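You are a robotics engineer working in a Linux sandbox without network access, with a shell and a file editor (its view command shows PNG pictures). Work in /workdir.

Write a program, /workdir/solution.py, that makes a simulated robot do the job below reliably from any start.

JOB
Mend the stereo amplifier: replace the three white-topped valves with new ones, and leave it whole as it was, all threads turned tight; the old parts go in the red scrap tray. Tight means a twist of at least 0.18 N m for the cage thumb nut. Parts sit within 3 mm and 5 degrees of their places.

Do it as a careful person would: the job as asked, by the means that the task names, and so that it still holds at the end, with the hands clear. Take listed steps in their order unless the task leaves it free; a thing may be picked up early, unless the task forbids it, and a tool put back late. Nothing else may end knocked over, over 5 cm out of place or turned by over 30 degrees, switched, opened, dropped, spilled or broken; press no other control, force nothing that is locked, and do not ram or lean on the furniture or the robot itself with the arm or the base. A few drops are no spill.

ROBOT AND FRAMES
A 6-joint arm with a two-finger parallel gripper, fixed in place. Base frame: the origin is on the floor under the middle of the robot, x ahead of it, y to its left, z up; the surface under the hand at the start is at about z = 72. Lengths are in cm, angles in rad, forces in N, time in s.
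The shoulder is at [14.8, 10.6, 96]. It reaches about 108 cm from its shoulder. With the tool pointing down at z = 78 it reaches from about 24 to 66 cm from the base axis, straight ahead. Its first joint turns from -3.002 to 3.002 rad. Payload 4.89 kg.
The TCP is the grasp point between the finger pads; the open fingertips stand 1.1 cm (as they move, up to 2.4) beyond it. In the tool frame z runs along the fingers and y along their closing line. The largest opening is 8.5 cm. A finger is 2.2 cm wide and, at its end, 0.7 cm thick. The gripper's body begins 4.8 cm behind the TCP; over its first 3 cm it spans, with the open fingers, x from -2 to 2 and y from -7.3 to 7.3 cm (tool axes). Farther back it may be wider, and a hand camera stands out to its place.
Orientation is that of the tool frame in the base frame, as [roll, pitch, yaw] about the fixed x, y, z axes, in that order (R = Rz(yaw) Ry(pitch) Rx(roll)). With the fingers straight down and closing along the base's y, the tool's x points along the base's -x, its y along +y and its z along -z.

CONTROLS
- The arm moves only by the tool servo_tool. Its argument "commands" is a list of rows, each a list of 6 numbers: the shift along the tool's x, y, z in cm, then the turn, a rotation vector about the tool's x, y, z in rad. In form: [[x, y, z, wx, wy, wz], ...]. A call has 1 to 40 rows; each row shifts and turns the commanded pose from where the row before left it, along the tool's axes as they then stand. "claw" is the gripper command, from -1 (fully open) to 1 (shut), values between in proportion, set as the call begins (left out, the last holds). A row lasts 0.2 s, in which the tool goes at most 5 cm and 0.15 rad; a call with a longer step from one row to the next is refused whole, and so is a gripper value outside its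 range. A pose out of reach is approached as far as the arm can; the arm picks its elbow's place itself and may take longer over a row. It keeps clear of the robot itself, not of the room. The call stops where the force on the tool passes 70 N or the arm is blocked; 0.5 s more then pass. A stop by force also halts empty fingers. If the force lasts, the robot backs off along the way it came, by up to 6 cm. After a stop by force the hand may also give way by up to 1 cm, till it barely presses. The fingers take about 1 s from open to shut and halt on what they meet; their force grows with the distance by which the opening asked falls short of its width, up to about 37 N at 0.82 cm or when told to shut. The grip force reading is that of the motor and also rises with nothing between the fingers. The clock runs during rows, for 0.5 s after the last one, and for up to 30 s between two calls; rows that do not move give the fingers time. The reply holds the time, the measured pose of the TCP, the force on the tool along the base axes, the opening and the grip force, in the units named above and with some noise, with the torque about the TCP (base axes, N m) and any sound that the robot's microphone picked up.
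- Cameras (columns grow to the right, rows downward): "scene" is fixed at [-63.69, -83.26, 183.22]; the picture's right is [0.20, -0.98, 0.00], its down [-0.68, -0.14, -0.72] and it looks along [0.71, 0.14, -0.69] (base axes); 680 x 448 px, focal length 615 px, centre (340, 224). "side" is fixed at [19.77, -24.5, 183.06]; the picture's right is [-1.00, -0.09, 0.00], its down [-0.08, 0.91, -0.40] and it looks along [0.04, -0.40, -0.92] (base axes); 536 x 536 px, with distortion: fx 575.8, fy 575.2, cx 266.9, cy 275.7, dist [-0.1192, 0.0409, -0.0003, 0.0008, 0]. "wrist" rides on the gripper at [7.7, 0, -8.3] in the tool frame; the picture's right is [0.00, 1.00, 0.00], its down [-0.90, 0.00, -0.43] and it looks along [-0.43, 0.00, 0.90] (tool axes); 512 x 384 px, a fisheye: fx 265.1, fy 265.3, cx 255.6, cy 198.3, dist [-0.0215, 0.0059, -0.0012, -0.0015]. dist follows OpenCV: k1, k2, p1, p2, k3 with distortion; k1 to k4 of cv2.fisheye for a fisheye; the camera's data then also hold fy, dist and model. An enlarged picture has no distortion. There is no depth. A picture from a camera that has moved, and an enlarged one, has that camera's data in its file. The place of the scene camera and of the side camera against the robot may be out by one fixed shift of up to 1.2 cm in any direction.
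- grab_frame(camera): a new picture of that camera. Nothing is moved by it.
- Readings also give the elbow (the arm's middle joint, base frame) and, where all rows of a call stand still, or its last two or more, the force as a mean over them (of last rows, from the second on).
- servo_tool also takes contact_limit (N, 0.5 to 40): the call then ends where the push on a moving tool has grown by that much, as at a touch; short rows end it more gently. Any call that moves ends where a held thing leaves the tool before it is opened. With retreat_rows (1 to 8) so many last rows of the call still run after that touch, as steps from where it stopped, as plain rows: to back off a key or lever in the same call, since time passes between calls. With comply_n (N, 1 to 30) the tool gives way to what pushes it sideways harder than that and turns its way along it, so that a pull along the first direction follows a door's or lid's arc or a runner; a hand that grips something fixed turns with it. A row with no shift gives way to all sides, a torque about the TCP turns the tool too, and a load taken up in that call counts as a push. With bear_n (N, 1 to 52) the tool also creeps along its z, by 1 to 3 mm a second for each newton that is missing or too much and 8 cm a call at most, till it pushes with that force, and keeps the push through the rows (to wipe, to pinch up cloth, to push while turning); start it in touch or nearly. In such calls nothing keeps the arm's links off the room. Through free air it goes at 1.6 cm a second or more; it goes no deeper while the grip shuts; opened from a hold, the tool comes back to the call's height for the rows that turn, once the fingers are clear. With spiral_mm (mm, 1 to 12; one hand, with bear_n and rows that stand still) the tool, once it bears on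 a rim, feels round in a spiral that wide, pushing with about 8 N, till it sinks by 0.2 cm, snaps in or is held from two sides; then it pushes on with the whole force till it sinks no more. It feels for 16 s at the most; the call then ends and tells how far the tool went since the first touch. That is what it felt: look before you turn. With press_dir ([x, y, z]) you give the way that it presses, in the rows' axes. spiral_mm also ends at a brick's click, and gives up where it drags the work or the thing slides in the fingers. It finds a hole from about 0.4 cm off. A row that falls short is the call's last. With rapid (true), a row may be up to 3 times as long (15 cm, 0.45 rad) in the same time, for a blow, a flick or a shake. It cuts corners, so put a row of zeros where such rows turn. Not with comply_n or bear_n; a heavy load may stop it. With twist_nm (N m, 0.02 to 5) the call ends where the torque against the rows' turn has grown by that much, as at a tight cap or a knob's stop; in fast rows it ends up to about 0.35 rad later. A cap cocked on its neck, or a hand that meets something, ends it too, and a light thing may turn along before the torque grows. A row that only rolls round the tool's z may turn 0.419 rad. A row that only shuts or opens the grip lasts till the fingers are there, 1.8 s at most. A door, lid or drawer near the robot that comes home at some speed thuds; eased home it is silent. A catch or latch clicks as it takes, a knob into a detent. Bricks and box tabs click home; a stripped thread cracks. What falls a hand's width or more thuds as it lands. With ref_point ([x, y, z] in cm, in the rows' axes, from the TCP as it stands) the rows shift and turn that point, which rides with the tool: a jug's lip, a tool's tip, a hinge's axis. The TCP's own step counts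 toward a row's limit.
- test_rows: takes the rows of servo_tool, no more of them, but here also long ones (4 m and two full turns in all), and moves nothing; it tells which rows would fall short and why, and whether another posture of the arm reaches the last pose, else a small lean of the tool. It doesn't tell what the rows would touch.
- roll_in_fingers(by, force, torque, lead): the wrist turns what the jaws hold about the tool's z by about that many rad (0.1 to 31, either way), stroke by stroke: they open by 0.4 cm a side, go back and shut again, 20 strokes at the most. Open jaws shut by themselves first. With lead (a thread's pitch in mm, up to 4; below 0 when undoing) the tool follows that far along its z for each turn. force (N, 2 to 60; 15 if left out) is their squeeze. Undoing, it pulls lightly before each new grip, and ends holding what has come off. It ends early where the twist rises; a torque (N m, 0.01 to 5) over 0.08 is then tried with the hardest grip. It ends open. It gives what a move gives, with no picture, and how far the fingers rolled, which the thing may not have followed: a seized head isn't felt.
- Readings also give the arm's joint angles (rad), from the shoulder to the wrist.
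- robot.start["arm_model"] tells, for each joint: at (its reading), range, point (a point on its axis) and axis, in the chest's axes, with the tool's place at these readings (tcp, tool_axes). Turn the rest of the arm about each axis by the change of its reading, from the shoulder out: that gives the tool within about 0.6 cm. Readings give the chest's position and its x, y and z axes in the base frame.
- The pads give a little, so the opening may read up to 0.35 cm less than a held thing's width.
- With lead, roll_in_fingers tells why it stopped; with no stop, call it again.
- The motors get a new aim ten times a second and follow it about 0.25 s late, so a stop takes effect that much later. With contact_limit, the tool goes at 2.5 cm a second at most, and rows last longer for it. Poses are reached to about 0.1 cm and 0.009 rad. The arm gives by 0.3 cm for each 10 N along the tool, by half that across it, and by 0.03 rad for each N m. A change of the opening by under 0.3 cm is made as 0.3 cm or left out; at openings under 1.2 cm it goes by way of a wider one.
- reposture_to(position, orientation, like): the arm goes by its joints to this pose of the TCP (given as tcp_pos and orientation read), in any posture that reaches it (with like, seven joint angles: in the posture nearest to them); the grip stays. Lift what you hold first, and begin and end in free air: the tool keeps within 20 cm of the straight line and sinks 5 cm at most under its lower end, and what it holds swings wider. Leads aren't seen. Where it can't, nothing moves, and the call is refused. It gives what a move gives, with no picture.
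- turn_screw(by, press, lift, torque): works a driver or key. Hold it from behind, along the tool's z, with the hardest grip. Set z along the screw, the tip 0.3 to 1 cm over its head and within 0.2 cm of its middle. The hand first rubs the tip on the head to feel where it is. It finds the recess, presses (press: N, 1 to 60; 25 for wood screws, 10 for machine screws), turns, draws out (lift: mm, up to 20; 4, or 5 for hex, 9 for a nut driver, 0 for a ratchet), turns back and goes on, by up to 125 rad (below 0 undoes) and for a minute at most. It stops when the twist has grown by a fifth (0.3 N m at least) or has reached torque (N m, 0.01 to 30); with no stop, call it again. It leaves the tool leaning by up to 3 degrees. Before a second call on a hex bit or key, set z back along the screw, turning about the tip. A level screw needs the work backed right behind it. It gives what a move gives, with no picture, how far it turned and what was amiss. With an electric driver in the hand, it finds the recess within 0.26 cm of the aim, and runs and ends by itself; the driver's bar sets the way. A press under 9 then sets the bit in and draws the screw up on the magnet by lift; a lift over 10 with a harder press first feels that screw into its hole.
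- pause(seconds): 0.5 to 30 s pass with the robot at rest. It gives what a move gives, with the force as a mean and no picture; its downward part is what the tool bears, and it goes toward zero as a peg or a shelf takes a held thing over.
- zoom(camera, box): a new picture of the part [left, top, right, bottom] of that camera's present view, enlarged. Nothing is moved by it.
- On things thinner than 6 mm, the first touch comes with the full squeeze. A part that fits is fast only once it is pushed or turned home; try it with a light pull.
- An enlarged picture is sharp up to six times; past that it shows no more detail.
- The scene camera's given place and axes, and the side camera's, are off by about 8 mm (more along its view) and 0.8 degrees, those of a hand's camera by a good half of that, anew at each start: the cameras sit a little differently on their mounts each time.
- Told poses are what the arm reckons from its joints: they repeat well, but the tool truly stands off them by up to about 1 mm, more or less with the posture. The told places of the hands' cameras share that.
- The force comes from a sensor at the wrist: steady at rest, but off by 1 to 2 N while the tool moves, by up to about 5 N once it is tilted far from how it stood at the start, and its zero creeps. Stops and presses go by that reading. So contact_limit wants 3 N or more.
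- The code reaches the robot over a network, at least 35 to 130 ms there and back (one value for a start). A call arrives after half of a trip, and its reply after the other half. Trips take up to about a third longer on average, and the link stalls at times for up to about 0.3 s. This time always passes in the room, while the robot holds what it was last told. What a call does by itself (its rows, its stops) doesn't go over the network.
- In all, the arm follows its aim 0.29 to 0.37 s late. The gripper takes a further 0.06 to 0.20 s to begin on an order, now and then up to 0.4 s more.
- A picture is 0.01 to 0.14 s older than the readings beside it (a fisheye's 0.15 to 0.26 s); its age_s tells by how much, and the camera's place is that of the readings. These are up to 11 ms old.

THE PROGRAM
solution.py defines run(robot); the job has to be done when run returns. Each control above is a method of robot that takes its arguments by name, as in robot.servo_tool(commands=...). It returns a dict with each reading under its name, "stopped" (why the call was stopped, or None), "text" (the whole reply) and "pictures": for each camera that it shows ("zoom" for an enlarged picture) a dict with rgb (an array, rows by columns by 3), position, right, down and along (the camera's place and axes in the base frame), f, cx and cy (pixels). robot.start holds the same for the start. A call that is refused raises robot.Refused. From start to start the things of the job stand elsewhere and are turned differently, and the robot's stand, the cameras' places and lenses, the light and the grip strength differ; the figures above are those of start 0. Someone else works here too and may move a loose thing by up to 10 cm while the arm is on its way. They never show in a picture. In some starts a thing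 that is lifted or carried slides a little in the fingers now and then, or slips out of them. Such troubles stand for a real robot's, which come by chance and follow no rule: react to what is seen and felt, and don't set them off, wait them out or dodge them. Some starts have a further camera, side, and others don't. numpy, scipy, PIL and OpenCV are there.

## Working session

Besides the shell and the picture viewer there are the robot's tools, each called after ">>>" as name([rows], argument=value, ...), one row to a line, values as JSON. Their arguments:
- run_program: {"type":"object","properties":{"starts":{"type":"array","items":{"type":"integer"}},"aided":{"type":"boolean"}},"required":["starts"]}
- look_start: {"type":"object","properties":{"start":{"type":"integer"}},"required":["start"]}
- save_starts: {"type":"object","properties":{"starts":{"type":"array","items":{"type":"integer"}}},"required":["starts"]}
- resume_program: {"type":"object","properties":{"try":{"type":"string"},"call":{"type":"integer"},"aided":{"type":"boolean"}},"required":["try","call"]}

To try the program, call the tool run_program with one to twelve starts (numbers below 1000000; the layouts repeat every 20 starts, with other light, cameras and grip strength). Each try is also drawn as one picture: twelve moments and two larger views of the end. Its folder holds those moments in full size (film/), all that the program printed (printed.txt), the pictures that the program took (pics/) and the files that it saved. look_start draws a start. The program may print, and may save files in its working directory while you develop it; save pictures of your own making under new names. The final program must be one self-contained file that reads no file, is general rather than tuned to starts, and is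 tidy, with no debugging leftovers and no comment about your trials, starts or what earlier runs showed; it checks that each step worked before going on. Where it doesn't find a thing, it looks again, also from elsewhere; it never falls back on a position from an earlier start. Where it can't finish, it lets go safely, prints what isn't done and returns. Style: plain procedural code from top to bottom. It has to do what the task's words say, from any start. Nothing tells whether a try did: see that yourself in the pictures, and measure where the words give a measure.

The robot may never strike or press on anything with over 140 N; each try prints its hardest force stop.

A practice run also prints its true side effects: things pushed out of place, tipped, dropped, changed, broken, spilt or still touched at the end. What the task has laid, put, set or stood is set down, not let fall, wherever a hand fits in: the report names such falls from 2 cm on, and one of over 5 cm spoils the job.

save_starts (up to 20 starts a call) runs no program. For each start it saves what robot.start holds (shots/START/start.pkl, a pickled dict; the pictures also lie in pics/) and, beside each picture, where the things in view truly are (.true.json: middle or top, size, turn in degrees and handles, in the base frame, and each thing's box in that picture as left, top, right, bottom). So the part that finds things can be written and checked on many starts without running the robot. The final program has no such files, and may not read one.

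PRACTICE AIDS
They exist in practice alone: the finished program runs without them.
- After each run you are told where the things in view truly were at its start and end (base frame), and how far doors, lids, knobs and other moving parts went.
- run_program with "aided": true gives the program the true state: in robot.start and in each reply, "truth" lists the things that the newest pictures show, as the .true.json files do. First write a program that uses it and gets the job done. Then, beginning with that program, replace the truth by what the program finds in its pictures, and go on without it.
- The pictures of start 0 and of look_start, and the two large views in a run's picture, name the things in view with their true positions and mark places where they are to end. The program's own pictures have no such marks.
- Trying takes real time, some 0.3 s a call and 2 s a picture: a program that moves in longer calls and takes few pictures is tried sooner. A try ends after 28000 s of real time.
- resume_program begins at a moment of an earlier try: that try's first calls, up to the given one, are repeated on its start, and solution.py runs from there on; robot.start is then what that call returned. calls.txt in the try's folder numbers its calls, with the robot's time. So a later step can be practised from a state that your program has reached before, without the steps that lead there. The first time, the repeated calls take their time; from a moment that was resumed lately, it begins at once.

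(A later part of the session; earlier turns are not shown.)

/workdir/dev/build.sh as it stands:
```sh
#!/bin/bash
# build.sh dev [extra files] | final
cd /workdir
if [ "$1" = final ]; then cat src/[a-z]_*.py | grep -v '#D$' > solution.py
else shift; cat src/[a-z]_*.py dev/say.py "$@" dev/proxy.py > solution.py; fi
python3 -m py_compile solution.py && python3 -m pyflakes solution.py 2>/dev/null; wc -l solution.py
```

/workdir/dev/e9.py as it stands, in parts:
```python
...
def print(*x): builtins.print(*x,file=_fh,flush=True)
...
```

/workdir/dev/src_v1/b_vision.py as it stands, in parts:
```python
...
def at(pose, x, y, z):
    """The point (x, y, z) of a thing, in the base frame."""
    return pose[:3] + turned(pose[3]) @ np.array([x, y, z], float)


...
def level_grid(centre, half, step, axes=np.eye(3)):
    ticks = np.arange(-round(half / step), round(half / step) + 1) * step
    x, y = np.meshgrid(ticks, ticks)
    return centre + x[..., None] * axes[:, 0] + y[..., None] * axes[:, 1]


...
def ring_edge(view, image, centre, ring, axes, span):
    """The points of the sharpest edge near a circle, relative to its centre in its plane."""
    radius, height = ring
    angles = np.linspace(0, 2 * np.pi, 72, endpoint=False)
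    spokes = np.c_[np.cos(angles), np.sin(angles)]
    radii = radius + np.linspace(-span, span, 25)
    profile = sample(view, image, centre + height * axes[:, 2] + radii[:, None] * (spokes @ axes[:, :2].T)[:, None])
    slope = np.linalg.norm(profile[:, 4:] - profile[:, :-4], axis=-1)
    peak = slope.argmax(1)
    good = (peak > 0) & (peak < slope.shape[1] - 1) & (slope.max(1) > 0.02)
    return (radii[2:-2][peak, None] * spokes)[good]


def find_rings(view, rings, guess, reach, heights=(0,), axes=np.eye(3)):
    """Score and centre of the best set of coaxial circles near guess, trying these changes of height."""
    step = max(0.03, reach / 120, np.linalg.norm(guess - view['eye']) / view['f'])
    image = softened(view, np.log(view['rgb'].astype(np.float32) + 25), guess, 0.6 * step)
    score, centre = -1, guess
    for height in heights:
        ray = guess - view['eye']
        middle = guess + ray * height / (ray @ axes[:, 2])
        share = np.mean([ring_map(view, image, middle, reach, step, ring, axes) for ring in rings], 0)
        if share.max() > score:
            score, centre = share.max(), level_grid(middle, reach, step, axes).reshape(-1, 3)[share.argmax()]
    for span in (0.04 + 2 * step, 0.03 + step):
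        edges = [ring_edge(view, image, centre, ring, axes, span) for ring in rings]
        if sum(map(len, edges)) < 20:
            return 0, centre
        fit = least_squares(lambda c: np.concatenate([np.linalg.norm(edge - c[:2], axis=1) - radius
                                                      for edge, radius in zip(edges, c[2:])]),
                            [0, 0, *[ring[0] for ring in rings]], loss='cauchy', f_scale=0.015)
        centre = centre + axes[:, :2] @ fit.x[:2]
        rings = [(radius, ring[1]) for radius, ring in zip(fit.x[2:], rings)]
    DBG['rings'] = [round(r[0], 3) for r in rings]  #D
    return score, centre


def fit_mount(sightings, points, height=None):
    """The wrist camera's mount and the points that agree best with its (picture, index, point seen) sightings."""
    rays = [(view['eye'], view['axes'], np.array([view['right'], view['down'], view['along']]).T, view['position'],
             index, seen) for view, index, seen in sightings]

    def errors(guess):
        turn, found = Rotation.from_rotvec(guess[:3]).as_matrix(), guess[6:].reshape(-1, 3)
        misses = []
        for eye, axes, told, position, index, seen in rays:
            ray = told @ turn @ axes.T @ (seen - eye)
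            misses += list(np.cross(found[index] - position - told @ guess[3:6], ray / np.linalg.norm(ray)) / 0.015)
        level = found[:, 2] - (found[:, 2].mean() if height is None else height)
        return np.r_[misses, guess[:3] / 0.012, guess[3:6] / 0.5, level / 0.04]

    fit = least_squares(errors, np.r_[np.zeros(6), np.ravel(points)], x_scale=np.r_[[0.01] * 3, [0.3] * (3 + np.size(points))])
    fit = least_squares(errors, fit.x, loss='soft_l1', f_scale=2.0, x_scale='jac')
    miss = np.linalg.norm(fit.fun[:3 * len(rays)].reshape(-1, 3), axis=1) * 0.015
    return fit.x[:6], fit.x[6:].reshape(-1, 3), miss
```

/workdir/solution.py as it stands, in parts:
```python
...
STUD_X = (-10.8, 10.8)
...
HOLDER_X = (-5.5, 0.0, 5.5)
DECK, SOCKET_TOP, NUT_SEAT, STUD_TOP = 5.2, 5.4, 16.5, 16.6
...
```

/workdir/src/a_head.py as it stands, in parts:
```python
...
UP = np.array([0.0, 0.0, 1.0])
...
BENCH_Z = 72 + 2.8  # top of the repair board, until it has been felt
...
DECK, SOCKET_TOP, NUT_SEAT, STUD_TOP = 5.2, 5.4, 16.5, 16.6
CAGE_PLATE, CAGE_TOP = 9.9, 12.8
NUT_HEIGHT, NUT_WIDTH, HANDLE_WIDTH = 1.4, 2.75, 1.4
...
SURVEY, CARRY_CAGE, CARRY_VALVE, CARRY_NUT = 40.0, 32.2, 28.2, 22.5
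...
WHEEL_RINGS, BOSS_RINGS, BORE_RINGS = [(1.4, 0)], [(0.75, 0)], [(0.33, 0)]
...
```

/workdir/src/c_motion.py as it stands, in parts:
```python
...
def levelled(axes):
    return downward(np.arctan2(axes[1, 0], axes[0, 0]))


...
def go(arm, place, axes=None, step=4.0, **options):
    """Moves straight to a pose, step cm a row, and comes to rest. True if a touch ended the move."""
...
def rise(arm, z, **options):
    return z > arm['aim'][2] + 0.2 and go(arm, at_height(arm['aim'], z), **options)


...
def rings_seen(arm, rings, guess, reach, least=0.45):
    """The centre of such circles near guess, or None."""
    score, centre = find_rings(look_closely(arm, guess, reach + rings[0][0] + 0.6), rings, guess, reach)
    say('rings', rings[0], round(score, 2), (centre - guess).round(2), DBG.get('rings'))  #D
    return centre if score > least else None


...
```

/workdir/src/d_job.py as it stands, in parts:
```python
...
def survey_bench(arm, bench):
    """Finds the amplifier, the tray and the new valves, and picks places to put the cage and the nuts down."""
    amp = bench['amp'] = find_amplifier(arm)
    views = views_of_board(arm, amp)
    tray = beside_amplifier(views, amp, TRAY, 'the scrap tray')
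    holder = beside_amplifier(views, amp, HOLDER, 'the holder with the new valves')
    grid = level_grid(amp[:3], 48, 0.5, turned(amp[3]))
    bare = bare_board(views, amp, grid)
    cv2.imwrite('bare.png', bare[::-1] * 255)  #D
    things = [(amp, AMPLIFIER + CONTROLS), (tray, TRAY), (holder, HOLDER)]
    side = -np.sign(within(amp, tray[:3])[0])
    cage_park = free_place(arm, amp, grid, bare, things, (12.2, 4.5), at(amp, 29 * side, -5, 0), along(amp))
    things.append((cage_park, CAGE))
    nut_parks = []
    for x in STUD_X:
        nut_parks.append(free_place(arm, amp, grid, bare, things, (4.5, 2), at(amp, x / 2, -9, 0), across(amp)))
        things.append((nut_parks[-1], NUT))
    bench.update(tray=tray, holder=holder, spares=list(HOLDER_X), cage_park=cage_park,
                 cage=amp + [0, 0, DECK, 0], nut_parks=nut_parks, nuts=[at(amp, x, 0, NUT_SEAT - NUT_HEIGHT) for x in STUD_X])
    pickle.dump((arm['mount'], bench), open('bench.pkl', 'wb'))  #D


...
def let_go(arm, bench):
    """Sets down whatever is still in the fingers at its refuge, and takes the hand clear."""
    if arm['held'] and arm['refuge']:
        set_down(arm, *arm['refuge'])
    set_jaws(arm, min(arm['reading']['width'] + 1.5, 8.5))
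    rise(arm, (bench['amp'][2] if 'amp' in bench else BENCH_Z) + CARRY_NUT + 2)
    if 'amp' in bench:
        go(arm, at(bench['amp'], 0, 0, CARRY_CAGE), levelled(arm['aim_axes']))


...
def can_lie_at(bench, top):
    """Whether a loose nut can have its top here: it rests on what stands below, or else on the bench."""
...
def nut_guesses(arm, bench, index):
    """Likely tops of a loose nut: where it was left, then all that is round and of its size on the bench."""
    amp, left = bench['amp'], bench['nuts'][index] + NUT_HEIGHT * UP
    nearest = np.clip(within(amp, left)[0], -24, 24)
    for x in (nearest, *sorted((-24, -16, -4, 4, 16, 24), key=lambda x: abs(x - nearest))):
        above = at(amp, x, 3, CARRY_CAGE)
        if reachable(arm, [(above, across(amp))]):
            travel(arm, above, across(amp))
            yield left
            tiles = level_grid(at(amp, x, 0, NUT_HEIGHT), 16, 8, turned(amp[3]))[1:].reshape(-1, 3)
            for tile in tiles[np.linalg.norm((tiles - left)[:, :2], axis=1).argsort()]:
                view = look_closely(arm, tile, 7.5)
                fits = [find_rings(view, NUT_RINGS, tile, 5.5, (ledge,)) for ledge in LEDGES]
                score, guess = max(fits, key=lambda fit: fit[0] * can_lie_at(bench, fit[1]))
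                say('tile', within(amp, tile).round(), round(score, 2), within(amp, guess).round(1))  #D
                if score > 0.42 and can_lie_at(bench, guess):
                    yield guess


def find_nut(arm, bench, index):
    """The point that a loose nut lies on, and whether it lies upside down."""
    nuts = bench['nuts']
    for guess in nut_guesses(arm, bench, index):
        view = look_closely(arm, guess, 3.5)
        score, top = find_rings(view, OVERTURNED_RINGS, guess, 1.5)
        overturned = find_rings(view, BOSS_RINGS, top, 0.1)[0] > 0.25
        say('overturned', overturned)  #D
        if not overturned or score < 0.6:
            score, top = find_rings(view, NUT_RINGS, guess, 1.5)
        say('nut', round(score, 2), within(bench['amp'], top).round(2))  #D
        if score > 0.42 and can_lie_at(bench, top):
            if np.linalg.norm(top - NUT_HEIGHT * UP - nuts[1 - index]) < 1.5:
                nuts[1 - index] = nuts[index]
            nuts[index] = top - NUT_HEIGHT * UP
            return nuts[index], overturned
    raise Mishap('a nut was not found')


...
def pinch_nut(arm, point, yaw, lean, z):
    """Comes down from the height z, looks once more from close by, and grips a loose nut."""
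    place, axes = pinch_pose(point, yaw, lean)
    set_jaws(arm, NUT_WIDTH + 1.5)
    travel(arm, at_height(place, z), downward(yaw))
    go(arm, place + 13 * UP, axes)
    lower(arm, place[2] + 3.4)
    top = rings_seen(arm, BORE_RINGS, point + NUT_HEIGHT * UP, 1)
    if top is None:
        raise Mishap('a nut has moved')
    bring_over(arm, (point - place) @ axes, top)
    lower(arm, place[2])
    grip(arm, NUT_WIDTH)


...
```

```bash
cd /workdir && cp -r src dev/src_v2a && python3 - <<'EOF'
import re
def sub(path, pairs):
    s=open(path).read()
    for a,b in pairs:
        assert s.count(a)==1,(a,s.count(a))
        s=s.replace(a,b)
    open(path,'w').write(s)
sub('src/d_job.py',[
("""    rise(arm, (bench['amp'][2] if 'amp' in bench else BENCH_Z) + CARRY_NUT + 2)
    if 'amp' in bench:
        go(arm, at(bench['amp'], 0, 0, CARRY_CAGE), levelled(arm['aim_axes']))
""","""    board = bench['amp'][2] if 'amp' in bench else BENCH_Z
    rise(arm, board + DECK + CAGE_PLATE)
    rise(arm, board + CARRY_NUT, axes=levelled(arm['aim_axes']))
    if 'amp' in bench:
        go(arm, at(bench['amp'], 0, 0, CARRY_CAGE), levelled(arm['aim_axes']))
"""),
("if score > 0.42 and can_lie_at(bench, guess):","if score > 0.48 and can_lie_at(bench, guess):"),
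("if score > 0.42 and can_lie_at(bench, top):","if score > 0.575 and can_lie_at(bench, top):"),
("top = rings_seen(arm, BORE_RINGS, point + NUT_HEIGHT * UP, 1)","top = rings_seen(arm, BORE_RINGS, point + NUT_HEIGHT * UP, 1, 0.7)"),
])
EOF
grep -n "axes" src/b_vision.py | sed -n 1,60p; grep -n "find_rings(" src/*.py dev/*.py | cut -c1-170
```

```text
20:    """A picture with its camera's place; mount corrects that by a turn and a shift in the camera's axes."""
21:    axes = np.array([picture['right'], picture['down'], picture['along']], float).T
22:    return dict(picture, eye=picture['position'] + axes @ mount[3:],
23:                axes=axes @ Rotation.from_rotvec(mount[:3]).as_matrix())
27:    x, y, z = np.moveaxis((points - view['eye']) @ view['axes'], -1, 0)
47:def level_grid(centre, half, step, axes=np.eye(3)):
50:    return centre + x[..., None] * axes[:, 0] + y[..., None] * axes[:, 1]
135:def ring_map(view, image, centre, reach, step, ring, axes):
139:    grid = level_grid(centre + height * axes[:, 2], (round(reach / step) + margin) * step, step, axes)
151:def ring_edge(view, image, centre, ring, axes, span):
157:    profile = sample(view, image, centre + height * axes[:, 2] + radii[:, None] * (spokes @ axes[:, :2].T)[:, None])
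164:def find_rings(view, rings, guess, reach, heights=(0,), axes=np.eye(3)):
171:        middle = guess + ray * height / (ray @ axes[:, 2])
172:        share = np.mean([ring_map(view, image, middle, reach, step, ring, axes) for ring in rings], 0)
174:            score, centre = share.max(), level_grid(middle, reach, step, axes).reshape(-1, 3)[share.argmax()]
176:        edges = [ring_edge(view, image, centre, ring, axes, span) for ring in rings]
182:        centre = centre + axes[:, :2] @ fit.x[:2]
190:    rays = [(view['eye'], view['axes'], np.array([view['right'], view['down'], view['along']]).T, view['position'],
196:        for eye, axes, told, position, index, seen in rays:
197:            ray = told @ turn @ axes.T @ (seen - eye)
src/b_vision.py:164:def find_rings(view, rings, guess, reach, heights=(0,), axes=np.eye(3)):
src/c_motion.py:220:    score, centre = find_rings(look_closely(arm, guess, reach + rings[0][0] + 0.6), rings, guess, reach)
src/d_job.py:36:    scores, nuts = zip(*[find_rings(view, NUT_RINGS, nuts[index], 2.5, (-2, -1, 0, 1, 2)) for view, index in views])
src/d_job.py:53:            score, seen = find_rings(view, NUT_RINGS, nuts[index], reach, heights)
src/d_job.py:220:                fits = [find_rings(view, NUT_RINGS, tile, 5.5, (ledge,)) for ledge in LEDGES]
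src/d_job.py:232:        score, top = find_rings(view, OVERTURNED_RINGS, guess, 1.5)
src/d_job.py:233:        overturned = find_rings(view, BOSS_RINGS, top, 0.1)[0] > 0.25
src/d_job.py:236:            score, top = find_rings(view, NUT_RINGS, guess, 1.5)
dev/t2.py:8:        sc,c=find_rings(v,NUT_RINGS,at(T,STUD_X[k],0,16.5),1.5,np.arange(-1.2,1.3,.4))
dev/t2.py:14:        sc,c=find_rings(v,NUT_RINGS,P[k],.3)
dev/t3.py:12:        A=amp(d); v=view_of(pk(d,name)[0],M[d][0]); sc,c=find_rings(v,rings,at(A,*pt),.8); S.append(sc); E.append((within(A,c)-pt)[:2]*10); Rr.append(DBG['ri
dev/t8.py:7:        s,c=find_rings(v,rings,g,1); out.append('%.2f %s %s'%(s,within(amp,c)[:2],np.array(DBG['rings'])))
dev/t9.py:11:        print(d[-7:],n,e,find_rings(v,HOLE_RINGS,g,1.2)[0],find_rings(v,[(1.4,0)],g+1.4*UP,1)[0])
```

```bash
cd /workdir && python3 - <<'EOF'
def sub(path, pairs):
    s=open(path).read()
    for a,b in pairs:
        assert s.count(a)==1,(a,s.count(a))
        s=s.replace(a,b)
    open(path,'w').write(s)
sub('src/d_job.py',[("score > 0.575 and","score > 0.58 and")])
sub('src/b_vision.py',[
("def ring_map(view, image, centre, reach, step, ring, axes):","def ring_map(view, image, centre, reach, step, ring):"),
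("level_grid(centre + height * axes[:, 2], (round(reach / step) + margin) * step, step, axes)","level_grid(centre + height * UP, (round(reach / step) + margin) * step, step)"),
("def ring_edge(view, image, centre, ring, axes, span):","def ring_edge(view, image, centre, ring, span):"),
("""    spokes = np.c_[np.cos(angles), np.sin(angles)]
""","""    spokes = np.c_[np.cos(angles), np.sin(angles), np.zeros_like(angles)]
"""),
("centre + height * axes[:, 2] + radii[:, None] * (spokes @ axes[:, :2].T)[:, None])","centre + height * UP + radii[:, None] * spokes[:, None])"),
("return (radii[2:-2][peak, None] * spokes)[good]","return (radii[2:-2][peak, None] * spokes)[good, :2]"),
("def find_rings(view, rings, guess, reach, heights=(0,), axes=np.eye(3)):","def find_rings(view, rings, guess, reach, heights=(0,)):"),
("the best set of coaxial circles","the best set of level, coaxial circles"),
("ray * height / (ray @ axes[:, 2])","ray * height / ray[2]"),
("ring_map(view, image, middle, reach, step, ring, axes)","ring_map(view, image, middle, reach, step, ring)"),
("level_grid(middle, reach, step, axes)","level_grid(middle, reach, step)"),
("ring_edge(view, image, centre, ring, axes, span) for","ring_edge(view, image, centre, ring, span) for"),
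("centre = centre + axes[:, :2] @ fit.x[:2]","centre = centre + np.r_[fit.x[:2], 0]"),
("""    fit = least_squares(errors, np.r_[np.zeros(6), np.ravel(points)], x_scale=np.r_[[0.01] * 3, [0.3] * (3 + np.size(points))])
""","""    scales = np.r_[[0.01] * 3, [0.3] * (3 + np.size(points))]
    fit = least_squares(errors, np.r_[np.zeros(6), np.ravel(points)], x_scale=scales)
"""),
])
sub('src/d_job.py',[
("""    bench.update(tray=tray, holder=holder, spares=list(HOLDER_X), cage_park=cage_park,
                 cage=amp + [0, 0, DECK, 0], nut_parks=nut_parks, nuts=[at(amp, x, 0, NUT_SEAT - NUT_HEIGHT) for x in STUD_X])
""","""    bench.update(tray=tray, holder=holder, spares=list(HOLDER_X), cage=amp + [0, 0, DECK, 0], cage_park=cage_park,
                 nuts=[at(amp, x, 0, NUT_SEAT - NUT_HEIGHT) for x in STUD_X], nut_parks=nut_parks)
""")])
EOF
dev/build.sh final; awk 'length>120{print FILENAME": "FNR": "length}' solution.py; python3 -m pyflakes solution.py; python3 - <<'EOF'
import re
s=open('/workdir/solution.py').read()
for n in sorted(set(re.findall(r'\b[A-Z][A-Z_]+\b',s))|set(re.findall(r'def (\w+)',s))):
    c=len(re.findall(r'\b'+n+r'\b',s))
    if c<2: print('once',n)
EOF
cat dev/t3.py | head -20
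```

```text
1213 solution.py
once BORDER_CONSTANT
once BORDER_REPLICATE
once INTER_LINEAR
once MORPH_CLOSE
once run
from off import *
np.set_printoptions(precision=2,suppress=True,linewidth=200)
M=pickle.load(open('mounts.pkl','rb'))
good=[d for d in DIRS if '009' in d and not d.endswith(('t6','t17'))]
def amp(d):
    P=M[d][1]; e=P[1]-P[0]; return np.r_[P.mean(0)-[0,0,16.5],np.arctan2(e[1],e[0])]
for name,rings,pt in [('top0',VALVE_RINGS,(-6.9,0,13.8)),('top1',VALVE_RINGS,(-2.3,0,13.8)),('top2',VALVE_RINGS,(2.3,0,13.8)),('top3',VALVE_RINGS,(6.9,0,13.8)),
   ('g0n',VALVE_RINGS,(-23.5,11.5,9)),('g2n',VALVE_RINGS,(-34.5,11.5,9)),('g0s',SOCKET_RINGS,(6.9,0,5.4)),('g1s',SOCKET_RINGS,(-2.3,0,5.4)),('g2s',SOCKET_RINGS,(-6.9,0,5.4)),
   ('hole',STUD_RINGS,(10.8,0,16.6)),('nas',STUD_RINGS,(-10.8,0,16.6)),('hole',HOLE_RINGS,(10.8,0,15.1)),('phole0',HOLE_RINGS,(-39.3,-5,9.9)),('phole1',HOLE_RINGS,(-17.7,-5,9.9)),('nan',NUT_RINGS,(20,-8,1.4)),('nbn',NUT_RINGS,(26,-8,1.4))]:
    S=[];E=[];Rr=[]
    for d in good:
        A=amp(d); v=view_of(pk(d,name)[0],M[d][0]); sc,c=find_rings(v,rings,at(A,*pt),.8); S.append(sc); E.append((within(A,c)-pt)[:2]*10); Rr.append(DBG['rings'])
    print(name,'sc',np.round([min(S),max(S)],2),'r',np.median(Rr,0),np.std(Rr,0).round(3),'err mm mean',np.mean(E,0),'sd',np.std(E,0),'max',np.abs(E).max().round(1))
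for name,shape,pt,reach in [('survey',CLOSED_AMPLIFIER,(0,0),20),('survey2',OPEN_AMPLIFIER,(0,0),20),('survey3',OPEN_AMPLIFIER,(0,0),20),('survey',TRAY,(30,11.5),45),('survey3',TRAY,(30,11.5),15),('survey',HOLDER,(-29,11.5),45),('survey4',CAGE,(-28.5,-5),15),('survey2',CAGE,(-28.5,-5),15),('survey5',CAGE,(-28.5,-5),15),('survey5',HOLDER,(-29,11.5),45)]:
    S=[];E=[]
    for d in good:
        A=amp(d); v=view_of(pk(d,name)[0],M[d][0]); sc,p=find_shape(v,shape,at(A,*(pt if reach<40 else (0,0)),0),reach); S.append(sc); E.append([*(within(A,p[:3])[:2]-pt),np.degrees(wrap(2*(p[3]-A[3]))/2)])
    print(name,len(shape),'sc',np.round(S,2),'err mean',np.mean(E,0),'sd',np.std(E,0))
python3.13: No module named pyflakes
```

>>> run_program(starts=[100,101,104,106,109,110,113,118,119,102,107,115])

```text
start 100: the program ran to its end; ended at 1053 s after 538 calls; force stops 0; side effects: none; picture: runs/024_start100/film.png
truly, at the start (base frame, cm): valve cage middle [22.6, -60.8, 86.4], turned -135.0 degrees; mirror-topped valve middle [55.2, -44.5, 79.6], turned -135.0 degrees; mirror-topped valve middle [51.3, -48.4, 79.6], turned -135.0 degrees; mirror-topped valve middle [21.0, -62.4, 84.4], turned -135.0 degrees; mirror-topped valve middle [47.4, -52.3, 79.6], turned -135.0 degrees; cage thumb nut middle [30.3, -53.2, 90.6], turned -135.0 degrees; cage thumb nut middle [15.0, -68.4, 90.6], turned -135.0 degrees; white-topped valve middle [27.5, -55.9, 84.4], turned -135.0 degrees; white-topped valve middle [24.3, -59.2, 84.4], turned -135.0 degrees; white-topped valve middle [17.8, -65.7, 84.4], turned -135.0 degrees; scrap top [9.6, -90.2, 75.2], turned -135.0 degrees
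truly, at the end (base frame, cm): valve cage middle [22.6, -60.7, 86.4], turned -135.0 degrees; mirror-topped valve middle [27.5, -55.9, 84.3], turned -135.0 degrees; mirror-topped valve middle [24.3, -59.1, 84.3], turned -135.0 degrees; mirror-topped valve middle [21.0, -62.4, 84.4], turned -135.0 degrees; mirror-topped valve middle [17.8, -65.7, 84.4], turned -135.0 degrees; cage thumb nut middle [30.3, -53.1, 90.6], turned -159.0 degrees; cage thumb nut middle [15.0, -68.4, 90.6], turned -142.0 degrees; white-topped valve middle [7.2, -93.0, 76.8], turned -131.0 degrees; white-topped valve middle [10.2, -89.4, 76.7], turned -129.0 degrees; white-topped valve middle [13.2, -86.4, 76.8], turned -134.0 degrees; scrap top [9.6, -90.2, 75.2], turned -135.0 degrees; stereo amplifier middle [25.1, -63.2, 83.1], turned -135.0 degrees; beige repair board middle [24.8, -62.9, 74.0], turned -135.0 degrees; red scrap tray middle [9.6, -90.2, 76.5], turned -135.0 degrees; leaflet middle [48.1, -82.7, 85.3], turned -137.0 degrees
truly, parts that move: badge press plunger slides from 0 (shut) to 31 (open) mm: -0 at the start, -0 to -0 on the way, -0 at the end; badge die slide slides from 0 (shut) to 100 (open) mm: 0 at the start, 0 to 0 on the way, 0 at the end
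The three valves are replaced and the amplifier is closed.

start 101: the program ran to its end; ended at 1061 s after 530 calls; force stops 0; side effects: none; picture: runs/024_start101/film.png
truly, at the start (base frame, cm): valve cage middle [29.7, -46.7, 86.4], turned -135.0 degrees; mirror-topped valve middle [62.2, -30.4, 79.6], turned -135.0 degrees; mirror-topped valve middle [58.3, -34.3, 79.6], turned -135.0 degrees; mirror-topped valve middle [28.1, -48.3, 84.4], turned -135.0 degrees; mirror-topped valve middle [54.5, -38.2, 79.6], turned -135.0 degrees; cage thumb nut middle [37.3, -39.0, 90.6], turned -135.0 degrees; cage thumb nut middle [22.1, -54.3, 90.6], turned -135.0 degrees; white-topped valve middle [34.6, -41.8, 84.4], turned -135.0 degrees; white-topped valve middle [31.3, -45.0, 84.4], turned -135.0 degrees; white-topped valve middle [24.8, -51.5, 84.4], turned -135.0 degrees; scrap top [16.6, -76.0, 75.2], turned -135.0 degrees; stereo amplifier middle [32.2, -49.1, 83.1], turned -135.0 degrees; beige repair board middle [31.8, -48.8, 74.0], turned -135.0 degrees
truly, at the end (base frame, cm): valve cage middle [29.7, -46.6, 86.4], turned -135.0 degrees; mirror-topped valve middle [34.6, -41.8, 84.3], turned -135.0 degrees; mirror-topped valve middle [31.3, -45.0, 84.4], turned -135.0 degrees; mirror-topped valve middle [28.1, -48.3, 84.4], turned -135.0 degrees; mirror-topped valve middle [24.8, -51.5, 84.4], turned -135.0 degrees; cage thumb nut middle [37.3, -39.0, 90.6], turned -164.0 degrees; cage thumb nut middle [22.1, -54.3, 90.6], turned -148.0 degrees; white-topped valve middle [13.9, -79.0, 76.8], turned -133.0 degrees; white-topped valve middle [16.4, -76.4, 76.8], turned 46.0 degrees; white-topped valve middle [19.8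, -72.6, 76.8], turned -135.0 degrees; scrap top [16.6, -76.0, 75.2], turned -135.0 degrees; stereo amplifier middle [32.2, -49.1, 83.1], turned -135.0 degrees; beige repair board middle [31.8, -48.8, 74.0], turned -135.0 degrees; red scrap tray middle [16.6, -76.0, 76.5], turned -135.0 degrees; leaflet middle [52.6, -74.0, 85.3], turned -132.0 degrees
truly, parts that move: badge press plunger slides from 0 (shut) to 31 (open) mm: -0 at the start, -0 to -0 on the way, -0 at the end; badge die slide slides from 0 (shut) to 100 (open) mm: 0 at the start, 0 to 0 on the way, 0 at the end
The three valves are replaced and the amplifier is closed.

start 104: the program ran to its end; ended at 1009 s after 532 calls; force stops 0; side effects: none; picture: runs/024_start104/film.png
truly, at the start (base frame, cm): valve cage middle [33.2, -57.3, 86.4], turned -135.0 degrees; mirror-topped valve middle [65.8, -41.0, 79.6], turned -135.0 degrees; mirror-topped valve middle [61.9, -44.9, 79.6], turned -135.0 degrees; mirror-topped valve middle [31.6, -58.9, 84.4], turned -135.0 degrees; mirror-topped valve middle [58.0, -48.8, 79.6], turned -135.0 degrees; cage thumb nut middle [40.9, -49.6, 90.6], turned -135.0 degrees; cage thumb nut middle [25.6, -64.9, 90.6], turned -135.0 degrees; white-topped valve middle [38.1, -52.4, 84.4], turned -135.0 degrees; white-topped valve middle [34.9, -55.6, 84.4], turned -135.0 degrees; white-topped valve middle [28.4, -62.1, 84.4], turned -135.0 degrees; scrap top [20.2, -86.6, 75.2], turned -135.0 degrees
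truly, at the end (base frame, cm): valve cage middle [33.2, -57.2, 86.4], turned -135.0 degrees; mirror-topped valve middle [38.1, -52.4, 84.3], turned -135.0 degrees; mirror-topped valve middle [34.9, -55.6, 84.3], turned -135.0 degrees; mirror-topped valve middle [31.6, -58.9, 84.4], turned -135.0 degrees; mirror-topped valve middle [28.3, -62.2, 84.3], turned -135.0 degrees; cage thumb nut middle [40.9, -49.6, 90.6], turned -169.0 degrees; cage thumb nut middle [25.6, -64.9, 90.6], turned -143.0 degrees; white-topped valve middle [16.6, -90.4, 76.8], turned 45.0 degrees; white-topped valve middle [20.0, -86.6, 76.8], turned -133.0 degrees; white-topped valve middle [23.3, -83.3, 76.8], turned 46.0 degrees; scrap top [20.2, -86.6, 75.2], turned -135.0 degrees; stereo amplifier middle [35.7, -59.7, 83.1], turned -135.0 degrees; beige repair board middle [35.4, -59.4, 74.0], turned -135.0 degrees; red scrap tray middle [20.2, -86.6, 76.5], turned -135.0 degrees; leaflet middle [58.2, -79.7, 85.3], turned -142.0 degrees
truly, parts that move: badge press plunger slides from 0 (shut) to 31 (open) mm: -0 at the start, -0 to -0 on the way, -0 at the end; badge die slide slides from 0 (shut) to 100 (open) mm: 0 at the start, 0 to 0 on the way, 0 at the end
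The three valves are replaced and the amplifier is closed.

start 106: the program ran to its end; ended at 1167 s after 593 calls; force stops 0; side effects: none; picture: runs/024_start106/film.png
truly, at the start (base frame, cm): valve cage middle [22.6, -46.7, 86.4], turned -135.0 degrees; mirror-topped valve middle [55.2, -30.4, 79.6], turned -135.0 degrees; mirror-topped valve middle [51.3, -34.3, 79.6], turned -135.0 degrees; mirror-topped valve middle [21.0, -48.3, 84.4], turned -135.0 degrees; mirror-topped valve middle [47.4, -38.2, 79.6], turned -135.0 degrees; cage thumb nut middle [30.3, -39.0, 90.6], turned -135.0 degrees; cage thumb nut middle [15.0, -54.3, 90.6], turned -135.0 degrees; white-topped valve middle [27.5, -41.8, 84.4], turned -135.0 degrees; white-topped valve middle [24.3, -45.0, 84.4], turned -135.0 degrees; white-topped valve middle [17.8, -51.5, 84.4], turned -135.0 degrees; scrap top [9.6, -76.0, 75.2], turned -135.0 degrees; stereo amplifier middle [25.1, -49.1, 83.1], turned -135.0 degrees; leaflet middle [47.4, -70.8, 85.3], turned -138.0 degrees; beige repair board middle [24.8, -48.8, 74.0], turned -135.0 degrees
truly, at the end (base frame, cm): valve cage middle [22.6, -46.7, 86.4], turned -135.0 degrees; mirror-topped valve middle [27.5, -41.8, 84.4], turned -135.0 degrees; mirror-topped valve middle [24.3, -45.0, 84.4], turned -127.0 degrees; mirror-topped valve middle [21.0, -48.3, 84.4], turned -135.0 degrees; mirror-topped valve middle [17.8, -51.6, 84.3], turned -135.0 degrees; cage thumb nut middle [30.3, -39.0, 90.6], turned -174.0 degrees; cage thumb nut middle [15.0, -54.3, 90.6], turned -141.0 degrees; white-topped valve middle [6.7, -79.8, 76.8], turned 45.0 degrees; white-topped valve middle [9.5, -76.1, 76.8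], turned 44.0 degrees; white-topped valve middle [12.8, -72.8, 76.8], turned 45.0 degrees; scrap top [9.6, -76.0, 75.2], turned -135.0 degrees; stereo amplifier middle [25.1, -49.1, 83.1], turned -135.0 degrees; beige repair board middle [24.8, -48.8, 74.0], turned -135.0 degrees; red scrap tray middle [9.6, -76.0, 76.5], turned -135.0 degrees; leaflet middle [47.4, -70.8, 85.3], turned -138.0 degrees
truly, parts that move: badge press plunger slides from 0 (shut) to 31 (open) mm: -0 at the start, -0 to -0 on the way, -0 at the end; badge die slide slides from 0 (shut) to 100 (open) mm: 0 at the start, 0 to 0 on the way, 0 at the end
The three valves are replaced and the amplifier is closed.

start 109: the program ran to its end; ended at 1069 s after 553 calls; force stops 0; side effects: none; picture: runs/024_start109/film.png
truly, at the start (base frame, cm): valve cage middle [36.8, -60.8, 86.4], turned -135.0 degrees; mirror-topped valve middle [69.3, -44.5, 79.6], turned -135.0 degrees; mirror-topped valve middle [65.4, -48.4, 79.6], turned -135.0 degrees; mirror-topped valve middle [35.2, -62.4, 84.4], turned -135.0 degrees; mirror-topped valve middle [61.5, -52.3, 79.6], turned -135.0 degrees; cage thumb nut middle [44.4, -53.2, 90.6], turned -135.0 degrees; cage thumb nut middle [29.1, -68.4, 90.6], turned -135.0 degrees; white-topped valve middle [41.7, -55.9, 84.4], turned -135.0 degrees; white-topped valve middle [38.4, -59.2, 84.4], turned -135.0 degrees; white-topped valve middle [31.9, -65.7, 84.4], turned -135.0 degrees; scrap top [23.7, -90.2, 75.2], turned -135.0 degrees
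truly, at the end (base frame, cm): valve cage middle [36.8, -60.8, 86.4], turned -135.0 degrees; mirror-topped valve middle [41.6, -55.9, 84.3], turned -135.0 degrees; mirror-topped valve middle [38.4, -59.2, 84.3], turned -135.0 degrees; mirror-topped valve middle [35.1, -62.4, 84.4], turned -135.0 degrees; mirror-topped valve middle [31.9, -65.7, 84.3], turned -126.0 degrees; cage thumb nut middle [44.4, -53.2, 90.6], turned -162.0 degrees; cage thumb nut middle [29.1, -68.5, 90.6], turned -143.0 degrees; white-topped valve middle [20.6, -93.8, 76.8], turned -134.0 degrees; white-topped valve middle [23.9, -90.4, 76.8], turned -132.0 degrees; white-topped valve middle [27.0, -87.0, 76.8], turned -134.0 degrees; scrap top [23.7, -90.2, 75.2], turned -135.0 degrees; stereo amplifier middle [39.2, -63.3, 83.1], turned -135.0 degrees; beige repair board middle [38.9, -62.9, 74.0], turned -135.0 degrees; red scrap tray middle [23.7, -90.2, 76.5], turned -135.0 degrees; leaflet middle [57.9, -83.6, 85.3], turned -133.0 degrees
truly, parts that move: badge press plunger slides from 0 (shut) to 31 (open) mm: -0 at the start, -0 to -0 on the way, -0 at the end; badge die slide slides from 0 (shut) to 100 (open) mm: 0 at the start, 0 to 0 on the way, 0 at the end
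The three valves are replaced and the amplifier is closed.

start 110: the program ran to its end; ended at 1275 s after 627 calls; force stops 0; side effects: none; picture: runs/024_start110/film.png
truly, at the start (base frame, cm): valve cage middle [29.7, -60.8, 86.4], turned -135.0 degrees; mirror-topped valve middle [62.2, -44.5, 79.6], turned -135.0 degrees; mirror-topped valve middle [58.3, -48.4, 79.6], turned -135.0 degrees; mirror-topped valve middle [28.1, -62.4, 84.4], turned -135.0 degrees; mirror-topped valve middle [54.5, -52.3, 79.6], turned -135.0 degrees; cage thumb nut middle [37.3, -53.2, 90.6], turned -135.0 degrees; cage thumb nut middle [22.1, -68.4, 90.6], turned -135.0 degrees; white-topped valve middle [34.6, -55.9, 84.4], turned -135.0 degrees; white-topped valve middle [31.3, -59.2, 84.4], turned -135.0 degrees; white-topped valve middle [24.8, -65.7, 84.4], turned -135.0 degrees; scrap top [16.6, -90.2, 75.2], turned -135.0 degrees; stereo amplifier middle [32.2, -63.3, 83.1], turned -135.0 degrees; beige repair board middle [31.8, -62.9, 74.0], turned -135.0 degrees
truly, at the end (base frame, cm): valve cage middle [29.8, -60.6, 86.4], turned -136.0 degrees; mirror-topped valve middle [34.6, -55.9, 84.3], turned -135.0 degrees; mirror-topped valve middle [31.3, -59.2, 84.4], turned -135.0 degrees; mirror-topped valve middle [28.1, -62.4, 84.4], turned -135.0 degrees; mirror-topped valve middle [24.8, -65.7, 84.3], turned -135.0 degrees; cage thumb nut middle [37.3, -53.2, 90.6], turned -172.0 degrees; cage thumb nut middle [22.1, -68.4, 90.6], turned -148.0 degrees; white-topped valve middle [14.3, -93.0, 76.8], turned -132.0 degrees; white-topped valve middle [16.7, -90.1, 76.8], turned 46.0 degrees; white-topped valve middle [19.9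, -86.5, 76.8], turned 46.0 degrees; scrap top [16.6, -90.2, 75.2], turned -135.0 degrees; stereo amplifier middle [32.2, -63.3, 83.1], turned -135.0 degrees; beige repair board middle [31.8, -62.9, 74.0], turned -135.0 degrees; red scrap tray middle [16.6, -90.2, 76.5], turned -135.0 degrees; leaflet middle [52.5, -84.5, 85.3], turned -131.0 degrees
truly, parts that move: badge press plunger slides from 0 (shut) to 31 (open) mm: -0 at the start, -0 to -0 on the way, -0 at the end; badge die slide slides from 0 (shut) to 100 (open) mm: 0 at the start, 0 to 0 on the way, 0 at the end
The three valves are replaced and the amplifier is closed.

start 113: the program ran to its end; ended at 1037 s after 545 calls; force stops 0; side effects: none; picture: runs/024_start113/film.png
truly, at the start (base frame, cm): valve cage middle [19.1, -57.3, 86.4], turned -135.0 degrees; mirror-topped valve middle [51.6, -41.0, 79.6], turned -135.0 degrees; mirror-topped valve middle [47.7, -44.9, 79.6], turned -135.0 degrees; mirror-topped valve middle [17.5, -58.9, 84.4], turned -135.0 degrees; mirror-topped valve middle [43.9, -48.8, 79.6], turned -135.0 degrees; cage thumb nut middle [26.7, -49.6, 90.6], turned -135.0 degrees; cage thumb nut middle [11.5, -64.9, 90.6], turned -135.0 degrees; white-topped valve middle [24.0, -52.4, 84.4], turned -135.0 degrees; white-topped valve middle [20.7, -55.6, 84.4], turned -135.0 degrees; white-topped valve middle [14.2, -62.2, 84.4], turned -135.0 degrees; scrap top [6.0, -86.6, 75.2], turned -135.0 degrees
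truly, at the end (base frame, cm): valve cage middle [19.1, -57.3, 86.4], turned -135.0 degrees; mirror-topped valve middle [24.0, -52.4, 84.4], turned -135.0 degrees; mirror-topped valve middle [20.8, -55.7, 84.4], turned -135.0 degrees; mirror-topped valve middle [17.5, -58.9, 84.4], turned -135.0 degrees; mirror-topped valve middle [14.2, -62.2, 84.4], turned -135.0 degrees; cage thumb nut middle [26.8, -49.6, 90.6], turned -153.0 degrees; cage thumb nut middle [11.5, -64.9, 90.6], turned -140.0 degrees; white-topped valve middle [2.6, -90.8, 76.8], turned 45.0 degrees; white-topped valve middle [6.0, -86.5, 76.8], turned 45.0 degrees; white-topped valve middle [9.3, -83.3, 76.8], turned -134.0 degrees; scrap top [6.0, -86.6, 75.2], turned -135.0 degrees; stereo amplifier middle [21.6, -59.7, 83.1], turned -135.0 degrees; beige repair board middle [21.2, -59.4, 74.0], turned -135.0 degrees; red scrap tray middle [6.0, -86.6, 76.5], turned -135.0 degrees; leaflet middle [40.2, -84.1, 85.3], turned -143.0 degrees
truly, parts that move: badge press plunger slides from 0 (shut) to 31 (open) mm: -0 at the start, -0 to -0 on the way, -0 at the end; badge die slide slides from 0 (shut) to 100 (open) mm: 0 at the start, 0 to 0 on the way, 0 at the end
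The three valves are replaced and the amplifier is closed.

start 118: the program ran to its end; ended at 1037 s after 540 calls; force stops 0; side effects: none; picture: runs/024_start118/film.png
truly, at the start (base frame, cm): valve cage middle [26.2, -43.1, 86.4], turned -135.0 degrees; mirror-topped valve middle [58.7, -26.9, 79.6], turned -135.0 degrees; mirror-topped valve middle [54.8, -30.7, 79.6], turned -135.0 degrees; mirror-topped valve middle [24.5, -44.8, 84.4], turned -135.0 degrees; mirror-topped valve middle [50.9, -34.6, 79.6], turned -135.0 degrees; cage thumb nut middle [33.8, -35.5, 90.6], turned -135.0 degrees; cage thumb nut middle [18.5, -50.8, 90.6], turned -135.0 degrees; white-topped valve middle [31.0, -38.2, 84.4], turned -135.0 degrees; white-topped valve middle [27.8, -41.5, 84.4], turned -135.0 degrees; white-topped valve middle [21.3, -48.0, 84.4], turned -135.0 degrees; scrap top [13.1, -72.5, 75.2], turned -135.0 degrees; blue lead plug middle [71.9, -15.8, 72.7], turned 137.0 degrees
truly, at the end (base frame, cm): valve cage middle [26.0, -43.1, 86.4], turned -135.0 degrees; mirror-topped valve middle [31.0, -38.2, 84.4], turned -135.0 degrees; mirror-topped valve middle [27.8, -41.5, 84.3], turned -135.0 degrees; mirror-topped valve middle [24.5, -44.8, 84.4], turned -135.0 degrees; mirror-topped valve middle [21.3, -48.0, 84.3], turned -135.0 degrees; cage thumb nut middle [33.8, -35.5, 90.6], turned -161.0 degrees; cage thumb nut middle [18.5, -50.8, 90.6], turned -145.0 degrees; white-topped valve middle [10.7, -75.6, 76.8], turned -130.0 degrees; white-topped valve middle [12.9, -72.8, 76.8], turned 46.0 degrees; white-topped valve middle [17.1, -68.2, 76.7], turned -134.0 degrees; scrap top [13.1, -72.5, 75.2], turned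 -135.0 degrees; stereo amplifier middle [28.6, -45.6, 83.1], turned -135.0 degrees; beige repair board middle [28.3, -45.2, 74.0], turned -135.0 degrees; red scrap tray middle [13.1, -72.5, 76.5], turned -135.0 degrees; leaflet middle [48.4, -69.2, 85.3], turned -132.0 degrees
truly, parts that move: badge press plunger slides from 0 (shut) to 31 (open) mm: -0 at the start, -0 to -0 on the way, -0 at the end; badge die slide slides from 0 (shut) to 100 (open) mm: 0 at the start, 0 to 0 on the way, 0 at the end
The three valves are replaced and the amplifier is closed.

start 119: the program ran to its end; ended at 1149 s after 583 calls; force stops 0; side effects: none; picture: runs/024_start119/film.png
truly, at the start (base frame, cm): valve cage middle [26.2, -64.3, 86.4], turned -135.0 degrees; mirror-topped valve middle [58.7, -48.1, 79.6], turned -135.0 degrees; mirror-topped valve middle [54.8, -52.0, 79.6], turned -135.0 degrees; mirror-topped valve middle [24.5, -66.0, 84.4], turned -135.0 degrees; mirror-topped valve middle [50.9, -55.9, 79.6], turned -135.0 degrees; cage thumb nut middle [33.8, -56.7, 90.6], turned -135.0 degrees; cage thumb nut middle [18.5, -72.0, 90.6], turned -135.0 degrees; white-topped valve middle [31.1, -59.5, 84.4], turned -135.0 degrees; white-topped valve middle [27.8, -62.7, 84.4], turned -135.0 degrees; white-topped valve middle [21.3, -69.2, 84.4], turned -135.0 degrees; scrap top [13.1, -93.7, 75.2], turned -135.0 degrees
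truly, at the end (base frame, cm): valve cage middle [26.2, -64.4, 86.4], turned -135.0 degrees; mirror-topped valve middle [31.1, -59.5, 84.4], turned -135.0 degrees; mirror-topped valve middle [27.8, -62.7, 84.4], turned -135.0 degrees; mirror-topped valve middle [24.6, -66.0, 84.4], turned -135.0 degrees; mirror-topped valve middle [21.4, -69.1, 84.4], turned -135.0 degrees; cage thumb nut middle [33.8, -56.7, 90.6], turned -162.0 degrees; cage thumb nut middle [18.5, -72.0, 90.6], turned -141.0 degrees; white-topped valve middle [9.8, -97.6, 76.8], turned 45.0 degrees; white-topped valve middle [13.5, -93.8, 76.8], turned -134.0 degrees; white-topped valve middle [16.5, -90.3, 76.8], turned 46.0 degrees; scrap top [13.1, -93.7, 75.2], turned -135.0 degrees; stereo amplifier middle [28.7, -66.8, 83.1], turned -135.0 degrees; beige repair board middle [28.3, -66.5, 74.0], turned -135.0 degrees; red scrap tray middle [13.1, -93.7, 76.5], turned -135.0 degrees; leaflet middle [51.5, -87.1, 85.3], turned -126.0 degrees
truly, parts that move: badge press plunger slides from 0 (shut) to 31 (open) mm: -0 at the start, -0 to -0 on the way, -0 at the end; badge die slide slides from 0 (shut) to 100 (open) mm: 0 at the start, 0 to 0 on the way, 0 at the end
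The three valves are replaced and the amplifier is closed.

start 102: the program ran to its end; ended at 1156 s after 606 calls; force stops 0; side effects: none; picture: runs/024_start102/film.png
truly, at the start (base frame, cm): valve cage middle [26.2, -64.3, 86.4], turned -135.0 degrees; mirror-topped valve middle [58.7, -48.1, 79.6], turned -135.0 degrees; mirror-topped valve middle [54.8, -52.0, 79.6], turned -135.0 degrees; mirror-topped valve middle [24.5, -66.0, 84.4], turned -135.0 degrees; mirror-topped valve middle [50.9, -55.9, 79.6], turned -135.0 degrees; cage thumb nut middle [33.8, -56.7, 90.6], turned -135.0 degrees; cage thumb nut middle [18.5, -72.0, 90.6], turned -135.0 degrees; white-topped valve middle [31.1, -59.5, 84.4], turned -135.0 degrees; white-topped valve middle [27.8, -62.7, 84.4], turned -135.0 degrees; white-topped valve middle [21.3, -69.2, 84.4], turned -135.0 degrees; scrap top [13.1, -93.7, 75.2], turned -135.0 degrees
truly, at the end (base frame, cm): valve cage middle [26.2, -64.3, 86.4], turned -135.0 degrees; mirror-topped valve middle [31.1, -59.5, 84.3], turned -135.0 degrees; mirror-topped valve middle [27.8, -62.7, 84.4], turned -135.0 degrees; mirror-topped valve middle [24.5, -66.0, 84.4], turned -135.0 degrees; mirror-topped valve middle [21.3, -69.2, 84.4], turned -135.0 degrees; cage thumb nut middle [33.8, -56.7, 90.6], turned -168.0 degrees; cage thumb nut middle [18.5, -72.0, 90.6], turned -143.0 degrees; white-topped valve middle [9.5, -97.7, 76.8], turned 46.0 degrees; white-topped valve middle [12.4, -94.5, 76.8], turned 46.0 degrees; white-topped valve middle [16.1, -90.1, 76.8], turned 46.0 degrees; scrap top [13.1, -93.7, 75.2], turned -135.0 degrees; stereo amplifier middle [28.7, -66.8, 83.1], turned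 -135.0 degrees; beige repair board middle [28.3, -66.5, 74.0], turned -135.0 degrees; red scrap tray middle [13.1, -93.7, 76.5], turned -135.0 degrees; leaflet middle [52.2, -86.4, 85.3], turned -127.0 degrees
truly, parts that move: badge press plunger slides from 0 (shut) to 31 (open) mm: -0 at the start, -0 to -0 on the way, -0 at the end; badge die slide slides from 0 (shut) to 100 (open) mm: 0 at the start, 0 to 0 on the way, 0 at the end
The three valves are replaced and the amplifier is closed.

start 107: the program ran to its end; ended at 1168 s after 591 calls; force stops 0; side effects: none; picture: runs/024_start107/film.png
truly, at the start (base frame, cm): valve cage middle [33.2, -57.3, 86.4], turned -135.0 degrees; mirror-topped valve middle [65.8, -41.0, 79.6], turned -135.0 degrees; mirror-topped valve middle [61.9, -44.9, 79.6], turned -135.0 degrees; mirror-topped valve middle [31.6, -58.9, 84.4], turned -135.0 degrees; mirror-topped valve middle [58.0, -48.8, 79.6], turned -135.0 degrees; cage thumb nut middle [40.9, -49.6, 90.6], turned -135.0 degrees; cage thumb nut middle [25.6, -64.9, 90.6], turned -135.0 degrees; white-topped valve middle [38.1, -52.4, 84.4], turned -135.0 degrees; white-topped valve middle [34.9, -55.6, 84.4], turned -135.0 degrees; white-topped valve middle [28.4, -62.1, 84.4], turned -135.0 degrees; scrap top [20.2, -86.6, 75.2], turned -135.0 degrees
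truly, at the end (base frame, cm): valve cage middle [33.1, -57.2, 86.4], turned -136.0 degrees; mirror-topped valve middle [38.1, -52.4, 84.4], turned -135.0 degrees; mirror-topped valve middle [34.9, -55.7, 84.4], turned -135.0 degrees; mirror-topped valve middle [31.6, -58.9, 84.4], turned -135.0 degrees; mirror-topped valve middle [28.3, -62.1, 84.4], turned -134.0 degrees; cage thumb nut middle [40.9, -49.6, 90.6], turned -165.0 degrees; cage thumb nut middle [25.6, -64.9, 90.6], turned -155.0 degrees; white-topped valve middle [17.3, -90.2, 76.8], turned -134.0 degrees; white-topped valve middle [20.2, -87.0, 76.8], turned 46.0 degrees; white-topped valve middle [23.5, -83.5, 76.8], turned -134.0 degrees; scrap top [20.2, -86.6, 75.2], turned -135.0 degrees; stereo amplifier middle [35.7, -59.7, 83.1], turned -135.0 degrees; beige repair board middle [35.4, -59.4, 74.0], turned -135.0 degrees; red scrap tray middle [20.2, -86.6, 76.5], turned -135.0 degrees
truly, parts that move: badge press plunger slides from 0 (shut) to 31 (open) mm: -0 at the start, -0 to -0 on the way, -0 at the end; badge die slide slides from 0 (shut) to 100 (open) mm: 0 at the start, 0 to 0 on the way, 0 at the end
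The three valves are replaced and the amplifier is closed.

start 115: the program ran to its end; ended at 1150 s after 587 calls; force stops 0; side effects: none; picture: runs/024_start115/film.png
truly, at the start (base frame, cm): valve cage middle [60.8, 29.7, 86.4], turned -45.0 degrees; mirror-topped valve middle [44.5, 62.2, 79.6], turned -45.0 degrees; mirror-topped valve middle [48.4, 58.4, 79.6], turned -45.0 degrees; mirror-topped valve middle [62.4, 28.1, 84.4], turned -45.0 degrees; mirror-topped valve middle [52.3, 54.5, 79.6], turned -45.0 degrees; cage thumb nut middle [53.2, 37.4, 90.6], turned -45.0 degrees; cage thumb nut middle [68.4, 22.1, 90.6], turned -45.0 degrees; white-topped valve middle [55.9, 34.6, 84.4], turned -45.0 degrees; white-topped valve middle [59.2, 31.3, 84.4], turned -45.0 degrees; white-topped valve middle [65.7, 24.8, 84.4], turned -45.0 degrees; scrap top [90.1, 16.7, 75.2], turned -45.0 degrees
truly, at the end (base frame, cm): valve cage middle [60.9, 29.7, 86.4], turned -45.0 degrees; mirror-topped valve middle [55.9, 34.6, 84.3], turned -45.0 degrees; mirror-topped valve middle [59.2, 31.4, 84.3], turned -45.0 degrees; mirror-topped valve middle [62.4, 28.1, 84.4], turned -45.0 degrees; mirror-topped valve middle [65.7, 24.8, 84.3], turned -45.0 degrees; cage thumb nut middle [53.2, 37.4, 90.6], turned -83.0 degrees; cage thumb nut middle [68.4, 22.1, 90.6], turned -69.0 degrees; white-topped valve middle [93.9, 13.7, 76.8], turned 136.0 degrees; white-topped valve middle [90.1, 17.4, 76.8], turned -44.0 degrees; white-topped valve middle [86.6, 20.2, 76.8], turned -43.0 degrees; scrap top [90.2, 16.7, 75.2], turned -45.0 degrees; stereo amplifier middle [63.3, 32.2, 83.1], turned -45.0 degrees; beige repair board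 middle [62.9, 31.8, 74.0], turned -45.0 degrees; red scrap tray middle [90.2, 16.7, 76.5], turned -45.0 degrees; leaflet middle [81.0, 54.3, 85.3], turned -43.0 degrees
truly, parts that move: badge press plunger slides from 0 (shut) to 31 (open) mm: -0 at the start, -0 to -0 on the way, -0 at the end; badge die slide slides from 0 (shut) to 100 (open) mm: 0 at the start, 0 to 0 on the way, 0 at the end
The three valves are replaced and the amplifier is closed.
```

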